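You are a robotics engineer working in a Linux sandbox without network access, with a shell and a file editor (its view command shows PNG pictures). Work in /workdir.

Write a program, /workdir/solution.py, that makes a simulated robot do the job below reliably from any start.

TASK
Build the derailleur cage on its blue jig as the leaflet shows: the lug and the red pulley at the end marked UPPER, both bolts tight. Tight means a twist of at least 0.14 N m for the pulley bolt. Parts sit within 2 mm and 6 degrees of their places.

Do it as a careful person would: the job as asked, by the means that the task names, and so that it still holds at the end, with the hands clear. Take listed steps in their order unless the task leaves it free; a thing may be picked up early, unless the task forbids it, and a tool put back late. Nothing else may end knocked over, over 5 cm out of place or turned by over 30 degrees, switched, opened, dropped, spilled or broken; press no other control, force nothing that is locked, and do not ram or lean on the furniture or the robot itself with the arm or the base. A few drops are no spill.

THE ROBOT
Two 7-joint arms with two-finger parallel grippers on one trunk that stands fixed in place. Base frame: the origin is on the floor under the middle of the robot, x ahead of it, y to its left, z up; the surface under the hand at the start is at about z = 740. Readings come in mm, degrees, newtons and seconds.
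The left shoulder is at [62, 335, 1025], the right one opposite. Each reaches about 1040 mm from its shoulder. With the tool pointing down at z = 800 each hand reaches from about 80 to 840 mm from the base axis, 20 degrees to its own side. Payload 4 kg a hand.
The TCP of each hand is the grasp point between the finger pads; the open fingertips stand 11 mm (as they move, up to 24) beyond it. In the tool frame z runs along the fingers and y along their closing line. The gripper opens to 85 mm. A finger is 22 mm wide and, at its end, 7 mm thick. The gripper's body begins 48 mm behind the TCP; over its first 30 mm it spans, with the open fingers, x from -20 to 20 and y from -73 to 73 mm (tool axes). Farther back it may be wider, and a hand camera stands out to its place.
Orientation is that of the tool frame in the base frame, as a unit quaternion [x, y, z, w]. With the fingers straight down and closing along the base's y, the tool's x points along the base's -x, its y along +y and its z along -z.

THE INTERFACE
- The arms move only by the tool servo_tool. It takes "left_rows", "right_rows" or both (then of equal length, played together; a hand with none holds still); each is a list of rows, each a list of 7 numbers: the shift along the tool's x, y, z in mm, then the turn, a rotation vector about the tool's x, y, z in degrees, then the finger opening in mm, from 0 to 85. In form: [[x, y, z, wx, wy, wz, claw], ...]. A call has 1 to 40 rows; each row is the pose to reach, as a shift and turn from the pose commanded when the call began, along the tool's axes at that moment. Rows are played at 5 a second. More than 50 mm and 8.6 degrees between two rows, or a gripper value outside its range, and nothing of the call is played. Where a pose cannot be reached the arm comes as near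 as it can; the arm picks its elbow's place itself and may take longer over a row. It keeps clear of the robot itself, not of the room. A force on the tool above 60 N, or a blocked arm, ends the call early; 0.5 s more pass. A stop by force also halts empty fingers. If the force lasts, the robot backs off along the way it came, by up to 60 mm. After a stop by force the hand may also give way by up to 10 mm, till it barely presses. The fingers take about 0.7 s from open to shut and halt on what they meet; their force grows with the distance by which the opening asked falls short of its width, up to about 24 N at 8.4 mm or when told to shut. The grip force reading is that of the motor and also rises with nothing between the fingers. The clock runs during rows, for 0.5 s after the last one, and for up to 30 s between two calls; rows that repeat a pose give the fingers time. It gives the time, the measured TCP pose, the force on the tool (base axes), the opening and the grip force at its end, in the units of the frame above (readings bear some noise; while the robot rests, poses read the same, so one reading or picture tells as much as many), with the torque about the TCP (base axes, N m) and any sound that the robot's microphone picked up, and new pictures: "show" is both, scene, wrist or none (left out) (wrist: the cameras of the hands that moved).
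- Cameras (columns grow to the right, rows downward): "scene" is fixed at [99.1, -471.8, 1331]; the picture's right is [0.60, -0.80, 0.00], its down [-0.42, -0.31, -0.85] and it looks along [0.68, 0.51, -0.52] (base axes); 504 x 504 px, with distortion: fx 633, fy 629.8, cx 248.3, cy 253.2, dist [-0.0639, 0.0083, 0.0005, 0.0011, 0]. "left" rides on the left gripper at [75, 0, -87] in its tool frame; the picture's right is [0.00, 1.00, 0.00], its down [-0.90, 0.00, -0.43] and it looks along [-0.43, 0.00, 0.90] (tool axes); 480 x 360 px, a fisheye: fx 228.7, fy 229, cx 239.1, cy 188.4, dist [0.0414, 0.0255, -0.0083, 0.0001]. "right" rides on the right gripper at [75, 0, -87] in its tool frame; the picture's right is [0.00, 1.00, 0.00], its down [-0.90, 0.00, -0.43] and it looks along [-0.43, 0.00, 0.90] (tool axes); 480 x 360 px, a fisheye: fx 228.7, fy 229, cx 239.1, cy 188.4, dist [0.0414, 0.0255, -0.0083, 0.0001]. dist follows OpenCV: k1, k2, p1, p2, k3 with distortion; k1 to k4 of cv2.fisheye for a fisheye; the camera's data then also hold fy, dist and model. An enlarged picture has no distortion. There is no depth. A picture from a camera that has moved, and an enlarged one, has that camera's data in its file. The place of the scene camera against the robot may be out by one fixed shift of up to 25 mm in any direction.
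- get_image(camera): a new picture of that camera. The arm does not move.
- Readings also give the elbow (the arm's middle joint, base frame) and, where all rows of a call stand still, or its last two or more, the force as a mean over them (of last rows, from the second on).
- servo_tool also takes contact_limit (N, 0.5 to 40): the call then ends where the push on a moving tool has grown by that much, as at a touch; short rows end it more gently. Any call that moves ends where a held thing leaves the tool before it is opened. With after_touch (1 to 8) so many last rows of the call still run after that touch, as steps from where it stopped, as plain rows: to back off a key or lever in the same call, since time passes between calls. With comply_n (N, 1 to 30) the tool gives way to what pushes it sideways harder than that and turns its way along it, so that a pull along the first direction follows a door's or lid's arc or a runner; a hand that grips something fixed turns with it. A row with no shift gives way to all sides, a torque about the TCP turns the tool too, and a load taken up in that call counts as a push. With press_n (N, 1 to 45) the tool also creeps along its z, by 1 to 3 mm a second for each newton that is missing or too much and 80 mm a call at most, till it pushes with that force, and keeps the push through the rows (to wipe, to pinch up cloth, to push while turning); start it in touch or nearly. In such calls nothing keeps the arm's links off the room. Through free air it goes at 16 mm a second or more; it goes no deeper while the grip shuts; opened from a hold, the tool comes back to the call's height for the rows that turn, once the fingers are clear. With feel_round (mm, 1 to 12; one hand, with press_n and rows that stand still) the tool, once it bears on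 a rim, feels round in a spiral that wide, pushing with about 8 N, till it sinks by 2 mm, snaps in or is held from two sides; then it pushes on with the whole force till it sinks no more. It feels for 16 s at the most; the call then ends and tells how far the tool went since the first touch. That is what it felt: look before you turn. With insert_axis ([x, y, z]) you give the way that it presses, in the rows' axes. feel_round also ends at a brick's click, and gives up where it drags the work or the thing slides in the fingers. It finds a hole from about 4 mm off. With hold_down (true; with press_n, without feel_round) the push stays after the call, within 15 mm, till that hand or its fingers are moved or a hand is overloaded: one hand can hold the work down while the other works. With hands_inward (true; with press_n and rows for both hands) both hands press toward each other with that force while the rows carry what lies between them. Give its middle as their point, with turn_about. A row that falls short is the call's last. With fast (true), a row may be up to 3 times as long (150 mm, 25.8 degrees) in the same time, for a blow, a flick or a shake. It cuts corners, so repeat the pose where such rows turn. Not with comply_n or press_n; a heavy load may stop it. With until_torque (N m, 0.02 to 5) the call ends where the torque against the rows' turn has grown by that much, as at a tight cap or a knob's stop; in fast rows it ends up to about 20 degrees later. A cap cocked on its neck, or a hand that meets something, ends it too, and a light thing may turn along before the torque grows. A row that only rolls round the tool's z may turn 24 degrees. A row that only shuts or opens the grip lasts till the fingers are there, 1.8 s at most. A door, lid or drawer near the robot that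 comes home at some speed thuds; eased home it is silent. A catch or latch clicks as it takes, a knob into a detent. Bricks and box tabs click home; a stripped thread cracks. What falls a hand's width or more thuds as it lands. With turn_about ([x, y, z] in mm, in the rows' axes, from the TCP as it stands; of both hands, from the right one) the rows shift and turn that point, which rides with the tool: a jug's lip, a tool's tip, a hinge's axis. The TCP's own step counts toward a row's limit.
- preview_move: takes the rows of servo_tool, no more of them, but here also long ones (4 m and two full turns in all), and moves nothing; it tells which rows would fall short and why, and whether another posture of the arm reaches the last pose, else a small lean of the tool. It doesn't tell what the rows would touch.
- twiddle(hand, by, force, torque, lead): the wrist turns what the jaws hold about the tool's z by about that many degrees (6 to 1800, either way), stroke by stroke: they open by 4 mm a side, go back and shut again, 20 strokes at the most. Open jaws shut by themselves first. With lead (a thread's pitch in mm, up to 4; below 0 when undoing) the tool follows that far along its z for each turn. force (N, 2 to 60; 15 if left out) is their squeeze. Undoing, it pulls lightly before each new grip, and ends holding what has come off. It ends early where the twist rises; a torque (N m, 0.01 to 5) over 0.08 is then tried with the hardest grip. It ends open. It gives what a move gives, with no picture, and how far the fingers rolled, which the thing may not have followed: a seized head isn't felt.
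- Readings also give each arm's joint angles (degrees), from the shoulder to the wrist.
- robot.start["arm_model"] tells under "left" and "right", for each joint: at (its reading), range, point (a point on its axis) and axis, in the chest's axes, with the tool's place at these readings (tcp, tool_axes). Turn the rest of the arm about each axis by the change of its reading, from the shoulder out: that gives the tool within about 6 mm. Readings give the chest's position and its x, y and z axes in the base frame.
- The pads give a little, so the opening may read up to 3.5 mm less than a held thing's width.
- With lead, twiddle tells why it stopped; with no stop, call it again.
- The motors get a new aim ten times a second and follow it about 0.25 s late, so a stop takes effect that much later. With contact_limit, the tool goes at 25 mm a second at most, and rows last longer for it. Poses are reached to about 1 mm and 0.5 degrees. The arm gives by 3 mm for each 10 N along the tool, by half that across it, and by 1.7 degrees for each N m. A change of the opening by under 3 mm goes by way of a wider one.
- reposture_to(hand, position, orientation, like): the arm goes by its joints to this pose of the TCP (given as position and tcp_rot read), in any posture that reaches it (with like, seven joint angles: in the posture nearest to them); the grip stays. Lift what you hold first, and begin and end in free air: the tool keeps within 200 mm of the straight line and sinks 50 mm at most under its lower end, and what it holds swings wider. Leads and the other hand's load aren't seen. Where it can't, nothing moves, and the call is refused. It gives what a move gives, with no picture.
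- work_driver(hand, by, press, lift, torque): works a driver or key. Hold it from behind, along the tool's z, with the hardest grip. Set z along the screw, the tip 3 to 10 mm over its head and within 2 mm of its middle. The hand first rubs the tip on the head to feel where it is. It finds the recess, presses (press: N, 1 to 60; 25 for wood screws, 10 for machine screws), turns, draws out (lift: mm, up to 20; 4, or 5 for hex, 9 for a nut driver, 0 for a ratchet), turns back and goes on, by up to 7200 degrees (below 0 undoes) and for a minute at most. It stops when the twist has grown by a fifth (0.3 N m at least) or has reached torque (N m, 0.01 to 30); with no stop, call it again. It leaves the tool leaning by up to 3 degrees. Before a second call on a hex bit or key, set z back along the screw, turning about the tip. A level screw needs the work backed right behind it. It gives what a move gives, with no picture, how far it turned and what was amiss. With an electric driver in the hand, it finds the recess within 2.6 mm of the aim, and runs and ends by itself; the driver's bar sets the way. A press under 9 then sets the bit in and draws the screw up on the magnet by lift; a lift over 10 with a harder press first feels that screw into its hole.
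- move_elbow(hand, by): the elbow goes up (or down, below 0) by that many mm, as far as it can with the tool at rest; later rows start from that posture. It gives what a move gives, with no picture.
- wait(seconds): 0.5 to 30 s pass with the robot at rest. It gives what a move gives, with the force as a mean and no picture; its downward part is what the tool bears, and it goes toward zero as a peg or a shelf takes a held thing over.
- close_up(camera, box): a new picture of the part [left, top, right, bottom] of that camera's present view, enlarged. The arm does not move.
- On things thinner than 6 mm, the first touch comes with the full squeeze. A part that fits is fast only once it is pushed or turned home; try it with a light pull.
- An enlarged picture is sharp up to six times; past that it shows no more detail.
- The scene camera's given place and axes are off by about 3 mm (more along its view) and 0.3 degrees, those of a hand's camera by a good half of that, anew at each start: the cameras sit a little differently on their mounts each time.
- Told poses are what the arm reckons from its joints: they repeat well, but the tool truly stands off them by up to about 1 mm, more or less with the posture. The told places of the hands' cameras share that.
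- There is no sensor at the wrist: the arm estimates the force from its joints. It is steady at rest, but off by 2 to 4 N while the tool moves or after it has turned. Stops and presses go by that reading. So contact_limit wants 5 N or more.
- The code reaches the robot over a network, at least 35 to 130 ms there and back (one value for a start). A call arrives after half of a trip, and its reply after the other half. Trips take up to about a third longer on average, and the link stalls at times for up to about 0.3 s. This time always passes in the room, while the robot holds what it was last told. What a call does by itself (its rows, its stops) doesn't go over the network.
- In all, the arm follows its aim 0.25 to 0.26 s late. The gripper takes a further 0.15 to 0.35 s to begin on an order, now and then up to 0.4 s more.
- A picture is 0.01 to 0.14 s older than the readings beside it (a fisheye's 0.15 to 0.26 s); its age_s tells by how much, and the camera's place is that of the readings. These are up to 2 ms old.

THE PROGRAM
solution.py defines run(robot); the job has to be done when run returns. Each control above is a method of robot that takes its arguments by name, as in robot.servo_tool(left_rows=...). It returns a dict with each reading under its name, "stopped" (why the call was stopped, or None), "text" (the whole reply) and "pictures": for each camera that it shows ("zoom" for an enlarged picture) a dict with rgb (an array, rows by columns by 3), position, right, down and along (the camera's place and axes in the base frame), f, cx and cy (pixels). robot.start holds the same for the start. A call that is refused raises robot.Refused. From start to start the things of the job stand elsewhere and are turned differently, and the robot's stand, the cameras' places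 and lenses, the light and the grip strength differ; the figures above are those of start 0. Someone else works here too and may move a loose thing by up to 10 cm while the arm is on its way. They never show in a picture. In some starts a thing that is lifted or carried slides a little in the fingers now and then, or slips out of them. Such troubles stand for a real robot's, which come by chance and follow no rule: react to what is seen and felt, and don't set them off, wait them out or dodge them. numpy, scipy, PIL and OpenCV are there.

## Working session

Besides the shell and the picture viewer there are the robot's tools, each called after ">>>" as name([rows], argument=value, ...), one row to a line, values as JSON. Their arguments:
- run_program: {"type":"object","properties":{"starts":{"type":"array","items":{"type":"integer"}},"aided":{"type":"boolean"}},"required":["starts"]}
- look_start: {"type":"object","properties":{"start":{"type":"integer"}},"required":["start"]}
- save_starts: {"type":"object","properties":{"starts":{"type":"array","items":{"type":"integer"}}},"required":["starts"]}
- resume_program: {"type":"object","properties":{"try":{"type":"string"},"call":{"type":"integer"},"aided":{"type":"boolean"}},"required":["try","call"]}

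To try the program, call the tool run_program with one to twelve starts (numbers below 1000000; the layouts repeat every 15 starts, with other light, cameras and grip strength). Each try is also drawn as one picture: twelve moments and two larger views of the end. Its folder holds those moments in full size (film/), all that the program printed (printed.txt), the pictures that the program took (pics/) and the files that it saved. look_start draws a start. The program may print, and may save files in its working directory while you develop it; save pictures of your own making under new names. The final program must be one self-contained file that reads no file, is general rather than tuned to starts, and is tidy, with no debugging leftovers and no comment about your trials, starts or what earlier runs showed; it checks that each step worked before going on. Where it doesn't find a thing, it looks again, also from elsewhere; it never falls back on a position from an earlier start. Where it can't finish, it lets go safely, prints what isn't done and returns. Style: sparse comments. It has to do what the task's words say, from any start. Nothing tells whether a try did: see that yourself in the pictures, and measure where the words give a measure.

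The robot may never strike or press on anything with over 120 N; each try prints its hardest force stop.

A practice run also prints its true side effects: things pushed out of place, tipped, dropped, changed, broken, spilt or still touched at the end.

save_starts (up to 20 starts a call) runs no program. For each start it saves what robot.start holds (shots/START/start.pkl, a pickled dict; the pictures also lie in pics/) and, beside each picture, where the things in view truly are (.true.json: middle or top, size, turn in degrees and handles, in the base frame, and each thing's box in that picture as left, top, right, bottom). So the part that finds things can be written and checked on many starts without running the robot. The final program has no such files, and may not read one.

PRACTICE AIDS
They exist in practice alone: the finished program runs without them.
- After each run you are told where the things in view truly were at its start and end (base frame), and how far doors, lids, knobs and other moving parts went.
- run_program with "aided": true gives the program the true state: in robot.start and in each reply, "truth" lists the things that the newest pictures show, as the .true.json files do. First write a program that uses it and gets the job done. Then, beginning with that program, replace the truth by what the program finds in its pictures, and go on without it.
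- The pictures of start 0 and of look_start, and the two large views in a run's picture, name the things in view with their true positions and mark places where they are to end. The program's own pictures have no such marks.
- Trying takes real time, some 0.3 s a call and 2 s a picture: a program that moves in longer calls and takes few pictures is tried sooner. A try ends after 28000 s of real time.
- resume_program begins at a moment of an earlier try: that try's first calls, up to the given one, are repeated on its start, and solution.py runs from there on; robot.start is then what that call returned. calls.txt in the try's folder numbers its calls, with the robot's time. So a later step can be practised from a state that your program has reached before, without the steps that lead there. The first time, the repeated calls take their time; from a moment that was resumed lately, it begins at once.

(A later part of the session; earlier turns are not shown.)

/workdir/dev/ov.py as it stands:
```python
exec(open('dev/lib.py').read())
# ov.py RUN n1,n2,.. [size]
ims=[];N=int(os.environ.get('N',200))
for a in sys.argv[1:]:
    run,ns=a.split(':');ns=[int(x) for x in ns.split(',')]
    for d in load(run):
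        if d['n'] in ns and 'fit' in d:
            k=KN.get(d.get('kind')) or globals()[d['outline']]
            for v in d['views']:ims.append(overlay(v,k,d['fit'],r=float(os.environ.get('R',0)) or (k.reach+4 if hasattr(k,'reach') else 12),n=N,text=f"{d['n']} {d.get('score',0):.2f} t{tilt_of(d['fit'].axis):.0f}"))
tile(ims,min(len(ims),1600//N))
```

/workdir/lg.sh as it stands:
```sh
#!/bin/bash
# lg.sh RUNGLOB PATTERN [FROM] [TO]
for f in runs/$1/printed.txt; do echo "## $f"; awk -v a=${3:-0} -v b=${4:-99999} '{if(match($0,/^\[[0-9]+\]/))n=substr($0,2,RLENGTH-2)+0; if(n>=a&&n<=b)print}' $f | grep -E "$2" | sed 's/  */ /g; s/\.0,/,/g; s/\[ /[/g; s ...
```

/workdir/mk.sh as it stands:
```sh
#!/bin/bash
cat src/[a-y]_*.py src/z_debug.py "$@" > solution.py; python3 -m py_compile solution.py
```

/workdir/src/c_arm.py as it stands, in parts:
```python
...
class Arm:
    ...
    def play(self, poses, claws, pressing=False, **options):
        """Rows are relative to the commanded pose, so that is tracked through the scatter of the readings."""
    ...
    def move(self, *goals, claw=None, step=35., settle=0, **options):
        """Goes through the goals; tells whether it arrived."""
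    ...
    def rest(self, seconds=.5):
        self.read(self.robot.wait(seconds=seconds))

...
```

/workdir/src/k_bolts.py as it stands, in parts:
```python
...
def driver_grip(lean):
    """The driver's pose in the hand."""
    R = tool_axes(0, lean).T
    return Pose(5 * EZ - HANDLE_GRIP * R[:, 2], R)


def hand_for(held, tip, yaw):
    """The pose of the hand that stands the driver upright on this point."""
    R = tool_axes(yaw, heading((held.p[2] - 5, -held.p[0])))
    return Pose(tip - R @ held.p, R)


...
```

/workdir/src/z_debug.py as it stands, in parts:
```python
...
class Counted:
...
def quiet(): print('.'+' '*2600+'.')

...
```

```bash
cd /workdir; ./lg.sh "026*" "Trying|STUCK|DONE|driver|tight|T head|tube|tip ch"; n=$(grep "===== driver" runs/026_start10/printed.txt | tr -dc 0-9); W=170 ./lg.sh 026_start10 . $n | sed "s/[(),']//g" | head -75
```

```text
## runs/026_start10/printed.txt
[269] T head bolt [639, 176, 792.0] err [1. 0.1 -0.6] tilt 0 0 yaw 0 -81.0
[296] T head bolt [639, 176, 787.0] err [1.2 0.1 -0.3] tilt 0 0 yaw 0 -71.0
[320] T head bolt [637, 84, 792.0] err [0.9 -0.2 -0.7] tilt 0 0 yaw 0 -42.0
[347] T head bolt [637, 84, 787.0] err [1.2 -0.3 -0.3] tilt 0 0 yaw 0 -31.0
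[347] ===== driver
[347] driver right [-36.61 0. 87.22] 39.53 19.61
A bolt is tight, at about 0.31 N m.
A bolt is tight, at about 0.40 N m.
[470] tip change [-5.98 0.87 -2.69]
[474] tube [0. 0. 0.] [0.31 -0.21 -16.02] [-1.5 1.1 -0.6]
[476] tube end [0.41 0.09 -44.82] [-0.1 0.2 0. ]
DONE
## runs/026_start7/printed.txt
[285] T head bolt [638, 76, 792.0] err [-1.2 1.1 -0.9] tilt 0 0 yaw 0 103.0
[312] T head bolt [637, 76, 787.0] err [-0.6 1. -1.7] tilt 0 0 yaw 0 117.0
[337] T head bolt [639, -16, 792.0] err [0.5 0.4 -0.2] tilt 0 0 yaw 0 130.0
[364] T head bolt [639, -16, 787.0] err [0. 0.2 -0.1] tilt 0 0 yaw 0 142.0
[364] ===== driver
[364] driver right [-12.53 0. 94.12] 31.4 21.73
A bolt is tight, at about 0.39 N m.
A bolt is tight, at about 0.30 N m.
[534] tip change [1.83 -0.83 0.29]
[538] tube [0. 0. 0.] [0.26 0.27 -0.81] [-1.6 1. -0.7]
[541] tube [2.08 0.73 0. ] [2.36 0.67 -0.81] [-0.4 0.7 -1.8]
[544] tube [-2.08 -0.73 0. ] [-2.64 -0.83 -0.81] [-0.4 0.4 0.1]
[547] tube [0.4 2.16 0. ] [0.56 2.47 -0.81] [-0.6 0.7 -1.1]
[550] tube [-0.4 -2.16 0. ] [-0.44 -2.23 -16.11] [-1.7 0.7 1.4]
[552] tube end [0.05 -2. -45.51] [0.4 -0.2 -0.8]
DONE
## runs/026_start10/printed.txt
[347] inspect bolt head [0.52 -0.34 -4.81] 0.0 0.71
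[347] T head bolt [637 84 787.0] err [1.2 -0.3 -0.3] tilt 0 0 yaw 0 -31.0
[347] ===== driver
[347] driver right [-36.61 0. 87.22] 39.53 19.61
[350] measure [718.43 -103.59 793.5 ] [-0.98 -1.93 0. ] 0.0 [0.21] 0.35
[361] idle [np.float640.0 np.float640.12 np.float640.2 np.float640.16 np.float640.0]
[362] measure [638.9 83.37 794.3 ] [0.74 -0.33 0. ] -0.0 [0.62] 0.93
[364] bit [1.42 -1.84 -0. ] 0.89
[366] stopped in row 12 right hand: touch
[367] turn [0.5 0.3 -1.1] [1.2 -0.2 0.9] out -90 0 774 pul -31 0 779 hex -29 1 793
[368] bit [0.11 0.5 -0. ] 0.83
[371] stopped in row 10 right hand: touch
[372] turn [0.5 0.2 -1.1] [-0.9 -0.6 2. ] out -90 0 774 pul -31 0 779 hex -29 1 793
[373] bit [-0.16 0.37 -0. ] 0.81
[376] stopped in row 11 right hand: touch
[377] turn [-0.2 0.7 -1. ] [0.5 1.2 1.7] out -90 0 774 pul -31 0 779 hex -29 1 793
[378] bit [0.38 -0.15 -0. ] 0.84
[381] stopped in row 12 right hand: touch
[382] turn [0.5 0.5 -1. ] [-2.2 1. -1.3] out -91 0 774 pul -31 0 779 hex -29 1 793
[383] bit [-0.27 0.2 -0. ] 0.84
[386] stopped in row 10 right hand: touch
[387] turn [-0.2 0.7 -1. ] [2. -0.6 0.1] out -91 0 774 pul -31 0 779 hex -29 1 793
[388] bit [0.31 -0.04 -0. ] 0.83
[391] turn 96 0.18 [-0.1 0.1 0.7] [3. -1.3 -1.9] out -91 0 774 pul -31 0 779 hex -34 1 795
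[393] turn 91 -0.03 [0.2 0.9 -1. ] [1.6 0.3 -0.4] out -91 0 774 pul -32 0 779 hex -39 1 793
[395] turn 86 0.02 [0.2 0.6 -1.2] [1.2 -0.8 5.7] out -91 0 774 pul -31 0 779 hex -44 1 793
[397] turn 81 0.02 [0.4 0.5 -1.3] [0.8 -1. 3.7] out -91 0 774 pul -31 0 779 hex -49 1 793
[399] turn 76 0.05 [0.3 0.3 -3.2] [1.7 -0.6 2.4] out -91 0 774 pul -31 0 779 hex -54 1 791
[401] turn 71 -0.14 [0.3 0.2 -3.3] [1.1 -0.7 3.8] out -91 0 774 pul -31 0 779 hex -59 1 791
[403] turn 66 -0.04 [0.2 0.1 -3.2] [0.4 -0.4 4.1] out -91 0 774 pul -31 0 779 hex -64 1 791
[405] turn 61 -0.06 [0.2 -0.2 -3.3] [0.4 -1. 5.2] out -91 0 774 pul -31 0 779 hex -69 1 791
[407] turn 56 -0.1 [-0.2 -0.2 -3.2] [0.4 -0.9 3.5] out -91 0 774 pul -32 1 779 hex -74 1 791
[409] turn 51 0.18 [-0.9 -0.4 -3.2] [1.2 -0.5 4.7] out -92 0 774 pul -36 1 779 hex -79 1 791
[411] turn 46 0.14 [-0.9 -0.3 -3.2] [0.8 -0.4 4.3] out -92 0 774 pul -41 1 779 hex -84 1 791
[413] turn 41 0.3 [-1.3 -0.3 -3.2] [1.5 -1.7 2.4] out -93 0 774 pul -45 0 779 hex -89 0 791
[415] turn 36 0.47 [0. 0.8 -3.3] [1.6 -0.5 3.1] out -93 0 774 pul -46 0 779 hex -90 0 791
A bolt is tight at about 0.31 N m.
[425] idle [np.float64-0.05 np.float640.07 np.float640.1 np.float64-0.01 np.float640.03]
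[426] measure [639.7 175.76 794.3 ] [-0.46 -0.3 0. ] -0.0 [0.63] 0.92
[428] bit [-0.42 -5.69 -0. ] 0.87
[430] stopped in row 14 right hand: touch
[431] turn [-0.1 0.8 -2.3] [3.3 0.3 -0.5] out -91 0 774 pul -71 0 779 hex -37 1 791
[432] bit [0.28 0.01 -0. ] 0.88
[435] stopped in row 11 right hand: touch
[436] turn [-0. 0.4 -2.4] [-0.4 -0.7 2.2] out -91 0 774 pul -71 0 779 hex -37 1 791
[437] bit [0.12 0.49 -0. ] 0.9
[440] stopped in row 8 right hand: touch
[441] turn [0.5 -0.6 0.7] [-1.4 2.1 1. ] out -91 0 774 pul -70 0 779 hex -37 1 794
[442] bit [-0.05 -1.21 -0. ] 0.74
[445] stopped in row 13 right hand: touch
[446] turn [0.2 0.1 -2.5] [0.9 -1.2 0.3] out -91 0 774 pul -71 0 779 hex -38 1 791
[447] bit [0.11 0.89 -0. ] 0.87
[450] stopped in row 12 right hand: touch
[451] turn [-0. 0.3 -2.4] [-1.3 -0.1 0.8] out -91 0 774 pul -70 0 779 hex -37 1 791
[452] bit [-0.15 0.21 -0. ] 0.9
[454] turn 91 -0.16 [0.2 0.4 -2.4] [-1.3 -0.4 2.4] out -91 0 774 pul -71 0 779 hex -43 1 791
[456] turn 86 -0.16 [0.2 0.4 -2.4] [-1.5 0.2 3.5] out -91 0 774 pul -71 0 779 hex -47 1 791
[458] turn 81 0.01 [0.9 0.2 -2.4] [-1.2 0.5 2.7] out -91 0 774 pul -71 0 779 hex -52 1 791
[460] turn 76 0.25 [1.4 0.1 -2.4] [0.1 -0.8 2.7] out -92 0 774 pul -74 1 779 hex -57 1 791
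[462] turn 71 0.12 [1.4 0.4 -2.4] [0.7 2.1 3.2] out -92 0 774 pul -79 1 779 hex -62 1 791
[464] turn 66 0.2 [1.7 0.4 -2.3] [-1.1 -1.1 3.4] out -93 1 774 pul -84 1 779 hex -67 1 791
[466] turn 61 0.58 [2.4 0.9 -2.4] [1.1 -0.9 3.4] out -93 0 774 pul -85 1 779 hex -69 1 791
[468] turn 56 0.42 [2.7 0.4 -2.4] [2.3 -0.2 0.9] out -93 1 774 pul -85 1 779 hex -69 1 791
A bolt is tight at about 0.40 N m.
[470] tip change [-5.98 0.87 -2.69]
[474] tube [0. 0. 0.] [0.31 -0.21 -16.02] [-1.5 1.1 -0.6]
[476] tube end [0.41 0.09 -44.82] [-0.1 0.2 0. ]
DONE
. .
```

```bash
cd /workdir; W=170 ./lg.sh 026_start7 "turn [0-9-]|idle|measure|tight" 364 | sed "s/[(),']//g; s/np.float64//g; s/ 774//; s/ 779//" | awk 'NR%1==0' | cut -c1-100 | head -60; R=20 python3 dev/ov.py 026_start10:350,362,364,388,426,428 026_start7:367
```

```text
## runs/026_start7/printed.txt
[366] measure [718.8 -202.57 793.5 ] [1.66 -1.28 -0. ] -0.0 [0.26] 0.42
[377] idle [0.28 -0.02 0.18 0.0 -0.16]
[378] measure [637.79 -15.19 794.3 ] [-1.21 0.58 0. ] 0.0 [0.68] 0.9
[396] turn 89 -0.15 [0.4 0.8 -0.9] [-1. -0.8 3.6] out -89 0 pul 142 0 hex -33 1 793
[398] turn 84 -0.21 [0.4 0.8 -0.9] [-1.3 1.3 4.2] out -89 0 pul 142 0 hex -38 1 793
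[400] turn 79 -0.24 [0.7 0.8 -0.9] [-1.5 2.2 4.9] out -89 0 pul 142 0 hex -43 1 793
[402] turn 74 -0.43 [0.8 0.7 -0.9] [1.3 2. 2.5] out -89 0 pul 142 0 hex -48 1 793
[404] turn 69 -0.31 [0.9 0.9 -1. ] [1.7 2.5 3.5] out -89 0 pul 142 0 hex -53 1 793
[406] turn 64 -0.09 [1.1 1.1 -1.9] [1.4 2.7 3.9] out -90 0 pul 142 0 hex -58 1 791
[408] turn 59 -0.29 [0.8 0.9 -2.7] [-0.2 1.4 3.9] out -90 0 pul 142 0 hex -63 1 791
[410] turn 54 -0.39 [0.6 1.1 -2.8] [0.5 3.1 5.2] out -90 0 pul 141 0 hex -68 1 791
[412] turn 49 -0.29 [0.7 0.9 -2.8] [1.1 3.2 3.8] out -91 0 pul 141 0 hex -73 1 791
[414] turn 44 -0.42 [0.8 0.8 -2.8] [0.7 1.8 5.1] out -91 0 pul 141 0 hex -78 1 791
[416] turn 39 -0.26 [0.3 0.8 -2.7] [-0.6 0. 5.6] out -92 0 pul 139 0 hex -83 1 791
[418] turn 34 -0.13 [0.3 0.9 -2.7] [0.3 1.4 5.6] out -92 0 pul 135 1 hex -88 1 791
[420] turn 29 -0.18 [0.4 0.6 -2.7] [-0.9 0.8 6.4] out -92 0 pul 130 1 hex -93 1 791
[422] turn 24 -0.19 [0.3 0.6 -2.7] [-0.6 1.4 6.4] out -92 0 pul 126 1 hex -97 1 791
[424] turn 19 0.04 [0.2 0.5 -2.8] [-1.2 0. 6.2] out -93 0 pul 125 0 hex -99 1 791
[426] turn 14 -0.02 [0. 0.2 -2.8] [-1.7 -0.4 7.3] out -93 0 pul 125 0 hex -98 0 791
[428] turn 9 -0.02 [0. 0.2 -2.7] [0.4 1.5 4.3] out -93 1 pul 125 1 hex -98 1 791
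[430] turn 4 -0.01 [-0.3 0.4 -2.8] [-0.8 0.5 6.8] out -93 1 pul 124 1 hex -100 1 791
[432] turn -1 0.26 [-0.2 0.1 -2.8] [-1.7 0.6 5.6] out -93 0 pul 123 0 hex -100 0 791
[434] turn -6 0.1 [0.4 -0.3 -2.8] [0. -1. 6.8] out -93 0 pul 124 1 hex -100 1 791
[436] turn -11 0.14 [-0.2 0. -2.8] [-0.3 -0.4 4.9] out -93 0 pul 124 0 hex -99 0 791
[438] turn -16 -0.09 [0.1 0.2 -2.9] [-1.1 -0.2 6.9] out -93 0 pul 125 0 hex -98 0 791
[440] turn -21 0.07 [-0.5 -0. -2.9] [-0.6 -1.9 5.5] out -93 0 pul 125 0 hex -98 0 791
[442] turn -26 0.11 [-0.3 -0.6 -3. ] [-0.8 -0.7 6.1] out -93 0 pul 124 0 hex -99 0 791
[444] turn -31 0.25 [-0.1 -1. -3. ] [-1.9 -0.8 4.9] out -93 0 pul 124 0 hex -100 0 791
[446] turn -36 0.1 [0.1 -1.4 -3. ] [-1.3 -1.1 6.3] out -93 0 pul 124 1 hex -100 1 791
[449] measure [636.57 -15.13 794.3 ] [-2.44 0.64 0. ] 0.0 [0.71] 0.88
[462] turn 89 0.12 [-0.2 0.5 -3.3] [0.7 0.6 5.4] out -91 0 pul 127 0 hex 25 1 791
[464] turn 84 0.57 [-1.1 0.5 -3.2] [1.1 -0.7 6.6] out -93 0 pul 124 1 hex 21 1 791
[466] turn 79 0.46 [-0.7 0.8 -3.2] [-0.2 2.5 4.3] out -93 0 pul 125 1 hex 21 1 791
A bolt is tight at about 0.39 N m.
[476] idle [0.07 -0.04 -0.03 0.1 0.13]
[477] measure [638.18 76.17 794.3 ] [1.74 -0.82 0. ] 0.0 [0.65] 0.9
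[506] turn 95 0.05 [-0.3 -0.3 0.8] [-1. -0.2 0. ] out -91 0 pul 115 0 hex 37 1 795
[508] turn 90 -0.07 [-0.2 1.3 -2.7] [-0.8 2. 1.3] out -90 0 pul 116 0 780 hex 32 2 791
[510] turn 85 -0.05 [0.2 1.2 -3.4] [-2. 2.9 3.6] out -91 0 pul 115 0 hex 27 2 791
[512] turn 80 -0.17 [0.5 1.1 -3.5] [-1.2 1.6 2.3] out -91 0 pul 115 0 hex 22 2 791
[514] turn 75 -0.13 [0.6 1. -3.4] [-2.6 2.3 4.2] out -91 0 pul 115 0 hex 17 2 791
[516] turn 70 0.06 [1.2 1.1 -3.4] [0.5 2.5 5.1] out -92 0 pul 114 1 hex 12 2 791
[518] turn 65 -0.02 [1.4 1. -3.4] [0.5 2.8 4.1] out -92 0 pul 110 1 hex 8 2 791
[520] turn 60 0.01 [1.7 1. -3.3] [-0.1 1.5 4.4] out -92 0 pul 105 1 hex 3 2 791
[522] turn 55 -0.03 [1.8 0.8 -3.3] [0.1 3.2 4.1] out -92 1 pul 100 1 hex -2 2 791
[524] turn 50 -0.03 [1.2 0.5 -3.3] [-0.4 1.2 3.7] out -92 1 pul 100 1 hex -3 2 791
[526] turn 45 0.16 [0.8 -0.1 -3.3] [-1.1 1.4 4.8] out -92 1 pul 100 1 hex -3 2 791
[528] turn 40 0.19 [1. -0.7 -3. ] [-2. -0.1 4.9] out -93 1 pul 99 1 hex -4 2 791
[530] turn 35 0.34 [1.3 -0.7 -3. ] [-1. 1.7 4.2] out -93 1 pul 98 1 hex -6 2 791
[532] turn 30 0.37 [1.2 -0.6 -3.1] [0.4 -0.1 5.2] out -93 1 pul 98 1 hex -6 1 791
A bolt is tight at about 0.30 N m.
```

View /workdir/pics/a.png

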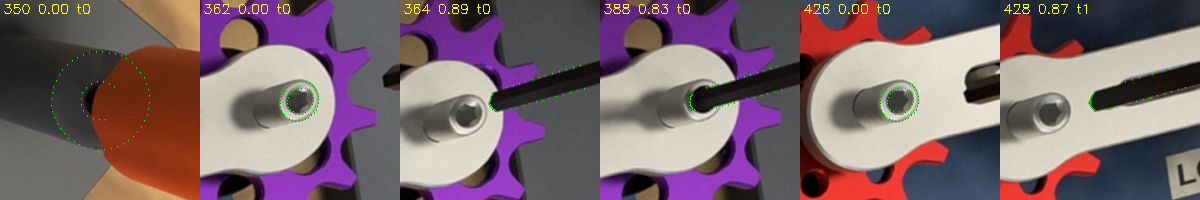

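```bash
cd /workdir; cat > dev/e15.py <<'E'
def run(robot):
    robot=Counted(robot)
    A=Arm(robot,'right');A.claw=0;held=driver_grip(8);c=A.pose(held.p)
    def tq():
        T=[]
        for _ in range(8):A.rest();T.append(A.torque[2])
        return f'{np.mean(T):.2f}/{np.std(T):.2f}'
    for ys in (range(94,-40,-13),range(-36,100,13),range(94,-40,-13)):
        o=[]
        for y in ys:A.move(hand_for(held,c,y),settle=1);o.append(tq())
        print(ys[0],*o)
    for lim in (.08,.12,.16,.2):
        o=[]
        for y in (94,60,20):
            A.move(hand_for(held,c,y+6),hand_for(held,c,y),settle=1)
            A.play([hand_for(held,c,y-k) for k in range(2,62,2)],[0]*30,until_torque=lim);o.append(round(y-A.yaw))
        print('until',lim,o)
    quiet()
E
./mk.sh dev/e15.py
```

```text
(no output)
```

>>> resume_program(try="026_start7", call=377)

```text
start 7: the program ran to its end; ended at 1139 s after 324 calls; force stops 0; side effects: cg driver is still touched; picture: runs/027_start7/film.png
truly, at the start (base frame, mm): outer cage plate middle [601.0, 214.0, 767.0], turned -90.0 degrees; inner cage plate middle [693.0, 215.0, 761.0], turned -90.0 degrees; upper pulley middle [658.0, -115.0, 762.0], turned -90.0 degrees; pulley bush middle [711.0, -111.0, 750.0], turned -90.0 degrees; dust shield middle [576.0, -98.0, 761.0], turned -90.0 degrees; dust shield middle [576.0, -174.0, 761.0], turned -90.0 degrees; lower pulley middle [658.0, -193.0, 762.0], turned -90.0 degrees; pulley bush middle [610.0, -195.0, 762.0], turned -90.0 degrees; dust shield middle [576.0, -136.0, 761.0], turned -90.0 degrees; dust shield middle [576.0, -212.0, 761.0], turned -90.0 degrees; pulley bolt middle [678.0, -60.0, 747.0], turned 88.0 degrees; pulley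 bolt middle [806.0, -116.0, 747.0], turned 100.0 degrees; nineteen tooth sprocket middle [578.0, -356.0, 788.0], turned 90.0 degrees; hex driver middle [718.0, -203.0, 815.0], turned -90.0 degrees; seventeen tooth sprocket middle [633.0, -356.0, 784.0], turned 90.0 degrees; leaflet middle [887.0, 140.0, 873.0], turned -81.0 degrees
truly, at the end (base frame, mm): outer cage plate middle [641.0, 35.0, 781.0], turned -89.0 degrees; inner cage plate middle [638.0, 31.0, 787.0], turned -90.0 degrees; upper pulley middle [637.0, 77.0, 781.0], turned -48.0 degrees; lower pulley middle [639.0, -15.0, 781.0], turned -1.0 degrees; pulley bolt middle [638.0, 76.0, 787.0], turned 117.0 degrees; pulley bolt middle [639.0, -16.0, 787.0], turned 142.0 degrees; hex driver middle [639.0, -16.0, 876.0], turned -104.0 degrees; leaflet middle [887.0, 140.0, 873.0], turned -81.0 degrees; twenty-five tooth sprocket middle [687.0, -357.0, 801.0], turned 90.0 degrees; seventeen tooth sprocket middle [633.0, -356.0, 784.0], turned 90.0 degrees; nineteen tooth sprocket middle [578.0, -356.0, 788.0], turned 90.0 degrees
                                                                                                                                                                                                                                                                                                                                                                                                                                                                                                                                                                                                                                                                                                                                                                                                                                                                                                                                                                                                                                                                                                                                                                                                                                                                                                                                   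                                                                                                                                                                                                                                                                                                                                                                                                                                                                                                                                                                                                                                                                                                                                                                                                                                                                                                                                                                                                                                                                                                                                                                                                                                                               .
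```

```bash
cd /workdir; W=200 ./lg.sh "027*" "^-?[0-9]|until"
```

```text
## runs/027_start7/printed.txt
94 0.26/0.03 0.23/0.05 0.18/0.06 0.13/0.03 0.17/0.04 0.02/0.01 0.12/0.04 0.21/0.03 0.19/0.01 0.09/0.03 0.04/0.04
-36 0.19/0.03 0.17/0.05 -0.01/0.04 0.23/0.04 0.01/0.03 0.05/0.04 0.07/0.03 0.19/0.03 0.22/0.04 0.24/0.04 0.23/0.03
94 0.16/0.01 0.15/0.09 0.18/0.03 0.15/0.03 0.03/0.03 0.10/0.03 -0.06/0.04 0.17/0.03 -0.06/0.02 -0.03/0.03 0.07/0.04
until 0.08 [60, 60, 2]
until 0.12 [60, 60, 3]
until 0.16 [60, 1, 4]
until 0.2 [60, 60, 2]
```

```bash
cd /workdir && ls && wc -l src/*.py && cat mk.sh && cat dev/m1.py && cat src/k_bolts.py
```

```text
__pycache__
dev
lg.sh
mk.sh
mont.py
pics
runs
shots
solution.py
src
start0
   93 src/a_geom.py
  275 src/b_view.py
  166 src/c_arm.py
  235 src/d_parts.py
  135 src/e_bench.py
  139 src/f_find.py
  205 src/g_plan.py
  108 src/h_cell.py
  227 src/i_fit.py
  209 src/k_bolts.py
   49 src/z_debug.py
 1841 total
#!/bin/bash
cat src/[a-y]_*.py src/z_debug.py "$@" > solution.py; python3 -m py_compile solution.py
def run(robot):
    robot=Counted(robot)
    cell=Cell(robot)
    try:
        cell.find_bench();b=cell.bench;note(b.jig.p,b.jig.yaw,len(b.fixed));cell.take_stock()
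        for step in STEPS:
            note('=====',describe(step),_time.process_time())
            fit(cell,step)
            if step.kind is BOLT:run_in(cell,b.fitted[-1])
        note('===== driver')
        tighten_bolts(cell)
        for arm in cell.arms:cell.park(arm)
        print('DONE')
    except (Stuck,Trouble) as e: print('STUCK',e)
    quiet()
# ---------------------------------------------------------------- screwing the bolts in

PITCH, HEAD_HOME = .8, JIG_SEAT + 17.3
HANDLE_GRIP, TURN_STEP = 90., 5.


def finger_stroke(arm, head, yaw):
    """Turns the head clockwise by two thirds of a turn, and comes back with open fingers."""
    rows = [(turn, 0, 16) for turn in range(24, 121, 24)] + [(120, 0, 0)] * 2
    rows += [(turn, .8, 0) for turn in range(120, -121, -24)] + [(-120, .8, 16)] * 2
    rows += [(turn, 0, 16) for turn in range(-120, 1, 24)]
    grasp = head + (tip_length(BOLT.width) - 1) * EZ
    arm.move(Pose(grasp, tool_axes(yaw)), claw=16, step=4, contact_limit=10)
    poses = [Pose(arm.aim.p - sink * EZ, arm.aim.R @ rot(-.998 * turn * EZ)) for turn, sink, _ in rows]
    if arm.play(poses, [claw for _, _, claw in rows])['stopped']:
        arm.grip(16, 16)
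        raise Trouble('the fingers met something while turning the bolt')


def run_in(cell, bolt):
    """Spins a bolt down with the fingers until its head is seen to be on the plate."""
    bench, home = cell.bench, TABLE + HEAD_HOME
    arm = min(cell.arms, key=lambda arm: gap(arm.shoulder, bolt.pose.p) + 8 * arm.parked)
    yaw = heading(bolt.pose.p - arm.shoulder)
    for attempt in range(5):
        hover = within_reach(arm, Pose(bolt.pose.p + (tip_length(BOLT.width) + HOVER) * EZ, tool_axes(yaw)))
        try:
            head = cell.inspect(arm, [side_look(bench, arm, hover, bolt.pose.p), hover], HEAD, bolt.pose, 16)
            if head is None or gap(head.p, bolt.pose.p) > 5:
                raise Trouble('the head of the bolt is not in sight')
            judge('head', Part(BOLT, head))  #D
            if attempt and head.p[2] < home + 2.3:
                bolt.pose.p = at_height(head.p, home)
                return
            for stroke in range(11):
                sunk = min(stroke * PITCH * 2 / 3, bolt.pose.p[2] - home)
                finger_stroke(arm, at_height(head.p, bolt.pose.p[2] - sunk), yaw)
        except Trouble as trouble:
            print(f'Trying again: {trouble}.')
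        arm.move(hover, step=8)
    raise Stuck('a bolt does not run into its thread')


def driver_grip(lean):
    """The driver's pose in the hand."""
    R = tool_axes(0, lean).T
    return Pose(5 * EZ - HANDLE_GRIP * R[:, 2], R)


def hand_for(held, tip, yaw):
    """The pose of the hand that stands the driver upright on this point."""
    R = tool_axes(yaw, heading((held.p[2] - 5, -held.p[0])))
    return Pose(tip - R @ held.p, R)


def sweep(bench, arm, held, tip, lift):
    """The longest run of yaws, clockwise, at which the hand can hold the driver on this point."""
    solids, runs = bench.fixed, [[]]
    for yaw in heading(tip - arm.shoulder) - np.arange(-65, 66, TURN_STEP):
        pose = hand_for(held, tip, yaw)
        if strain(arm, pose) + strain(arm, pose.shifted(lift * EZ)) < np.inf and freedom(solids, [pose], hand_points(45)) > 1:
            runs[-1].append(yaw)
        else:
            runs.append([])
    return max(runs, key=len)


def take_driver(cell, heads):
    """Draws the driver with the arm and lean that turn it furthest; gives the arm, the tube's mouth and the yaw."""
    bench = cell.bench
    mouth = bench.parts_tray((*DRIVER_TUBE, TUBE_TOP))
    options = []
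    for arm, lean in product(cell.arms, range(8, 37, 4)):
        yaws = sweep(bench, arm, driver_grip(lean), mouth - TUBE_DEPTH * EZ, TUBE_DEPTH + 15)
        steps = min(len(sweep(bench, arm, driver_grip(lean), head, 15)) for head in heads)
        if yaws:
            merit = min(steps, 23) + min(len(yaws), 13) - lean / 10 - gap(arm.shoulder, mouth) / 50
            options.append((merit, (arm, driver_grip(lean), yaws[len(yaws) // 3])))
    if not options:
        raise Stuck('the driver is out of reach')
    arm, held, yaw = best_of(options)[1]
    note('driver', arm.name, held.p, yaw, best_of(options)[0])  #D
    over = within_reach(arm, hand_for(held, mouth + 40 * EZ, yaw))
    cell.travel(arm, side_look(bench, arm, over, mouth, 130), 46)
    tube = cell.measure(arm, tube_mouth, Pose(mouth), [0 * EZ], 25)
    mouth = tube.p if tube else mouth
    cell.travel(arm, within_reach(arm, hand_for(held, mouth + 40 * EZ, yaw)))
    if arm.move(hand_for(held, mouth - TUBE_DEPTH * EZ, yaw), step=8, contact_limit=12):
        arm.grip(0, 0)
    if not holds(arm, DRIVER):
        arm.move(over, claw=46, step=10)
        raise Trouble('the fingers missed the driver')
    arm.held, bench.driver = Part(DRIVER, held), []
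    cell.last_seen[DRIVER] = mouth
    arm.shift((TUBE_DEPTH + 15) * EZ, step=6)
    check_hold(cell, arm)
    return arm, mouth, yaw


def sight_bit(arm, watcher, z, span):
    """Corrects where the tip is in the hand from the other hand's picture, given the tip's height."""
    guess = Pose(at_height(arm.pose(arm.held.pose.p), z))
    view = watcher.zoom(guess.p, 20)
    score, pose = slide_search(view, bit_outline, [guess], span)[0]
    pose = fit_pose([(view, -smooth(view.rgb.mean(2), .8))], bit_outline, pose, (5, 5, .01, 2, 2, .01))[0]
    note('bit', pose.p - guess.p, score)  #D
    keep('bit', views=[view], outline='bit_outline', fit=pose, score=score)  #D
    if score < .45:
        raise Trouble('the tip of the driver is not in sight')
    arm.held.pose.p += (pose.p - guess.p) @ arm.pose.R
    return pose.p


def set_bit(arm, watcher, socket, yaw):
    """Stands the bit on the middle of the head."""
    for _ in range(5):
        arm.move(hand_for(arm.held.pose, socket + 3 * EZ, yaw), step=3)
        arm.shift(-14 * EZ, step=1, contact_limit=7, pressing=True)
        judge_bolts(arm, socket)  #D
        if gap(sight_bit(arm, watcher, socket[2], 5), socket) < .6:
            return
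        socket = at_height(socket, socket[2])
        arm.shift(5 * EZ, step=2)


def twist_home(arm, socket, yaws, idle):
    """Turns clockwise in steps under a light push; gives the twist reached and the last yaw."""
    twists = []
    for yaw in yaws:
        tip = at_height(socket, arm.pose(arm.held.pose.p)[2] - 3)
        arm.move(hand_for(arm.held.pose, tip, yaw), pressing=True, settle=1)
        twists.append(arm.torque[2] - idle)
        judge_bolts(arm, socket, round(yaw), twists[-1])  #D
        if sum(twists[-4:-1]) > 3 * .21 and twists[-1] > .2 or sum(twists[-6:]) > 6 * .19:
            return float(np.mean(twists[-3:])), yaw
    return 0., yaws[-1]


def tighten(cell, arm, head):
    watcher, top = cell.other(arm), head + 3 * EZ
    R = tool_axes(-15 * watcher.side, 20)
    stand = Pose(top + (0, 195 * watcher.side, 185) - R @ CAMERA_MOUNT.p, R)
    yaws = sweep(cell.bench, arm, arm.held.pose, top, 15)
    if len(yaws) < 14:
        raise Stuck('the driver cannot be turned over a bolt')
    cell.travel(arm, hand_for(arm.held.pose, top + 15 * EZ, yaws[len(yaws) // 2]))
    cell.travel(watcher, within_reach(watcher, stand), 0., alone=False)
    idle = []
    for yaw in yaws[len(yaws) // 2 + 1:][:5]:
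        arm.move(hand_for(arm.held.pose, top + 15 * EZ, yaw), settle=1)
        idle.append(arm.torque[2])
    note('idle', idle)  #D
    for _ in range(8):
        socket = cell.measure(watcher, head_face, Pose(top), [0 * EZ], 20)
        if socket is None:
            raise Trouble('the head of the bolt is not in sight')
        arm.move(*(hand_for(arm.held.pose, socket.p + lift * EZ, yaws[0]) for lift in (15, 4)), step=6, contact_limit=9)
        check_hold(cell, arm)
        sight_bit(arm, watcher, arm.pose(arm.held.pose.p)[2], 9)
        set_bit(arm, watcher, socket.p, yaws[0])
        twist, yaw = twist_home(arm, socket.p, yaws[1:], np.mean(idle))
        tip = arm.pose(arm.held.pose.p)
        arm.move(*(hand_for(arm.held.pose, tip + lift * EZ, yaw + 10) for lift in (0, 6)), step=1.5)
        arm.shift(11 * EZ)
        if twist:
            return twist
    raise Stuck('a bolt does not come tight')


def return_driver(cell, arm, mouth, yaw):
    cell.travel(arm, hand_for(arm.held.pose, mouth + 15 * EZ, yaw))
    for offset in spiral(2.2, yaw)[1:]:
        check_hold(cell, arm)
        arm.move(hand_for(arm.held.pose, mouth + offset + 6 * EZ, yaw), step=4)
        arm.shift(-22 * EZ, step=2, contact_limit=8, pressing=True)
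        note('tube', offset, arm.pose(arm.held.pose.p) - mouth, arm.force)  #D
        if arm.pose(arm.held.pose.p)[2] < mouth[2] - 8:
            break
        arm.shift(6 * EZ, step=4)
    else:
        raise Trouble('the driver does not go into its holder')
    for _ in range(2):
        arm.shift((mouth[2] - TUBE_DEPTH - arm.aim(arm.held.pose.p)[2]) * EZ, step=3, contact_limit=10, pressing=True)
    note('tube end', arm.pose(arm.held.pose.p) - mouth, arm.force)  #D
    cell.bench.driver, arm.held = Part(DRIVER, Pose(mouth - TUBE_DEPTH * EZ)).solids, None
    arm.grip(46, 46)
    arm.move(arm.aim.shifted(55 * EZ), within_reach(arm, arm.aim.shifted(95 * EZ)), step=12)


def retried(action, *arguments):
    for _ in range(3):
        try:
            return action(*arguments)
        except Trouble as trouble:
            print(f'Trying again: {trouble}.')
    raise Stuck('three attempts failed')


def tighten_bolts(cell):
    heads = [part.pose.p for part in cell.bench.fitted if part.kind is BOLT]
    arm, mouth, yaw = retried(take_driver, cell, heads)
    as_drawn = arm.held.pose.p.copy()
    for head in sorted(heads, key=lambda head: gap(head, mouth)):
        print(f'A bolt is tight, at about {retried(tighten, cell, arm, head):.2f} N m.')
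    note('tip change', arm.held.pose.p - as_drawn)  #D
    arm.held.pose.p[1] = 0
    retried(return_driver, cell, arm, mouth, yaw - 12)
```

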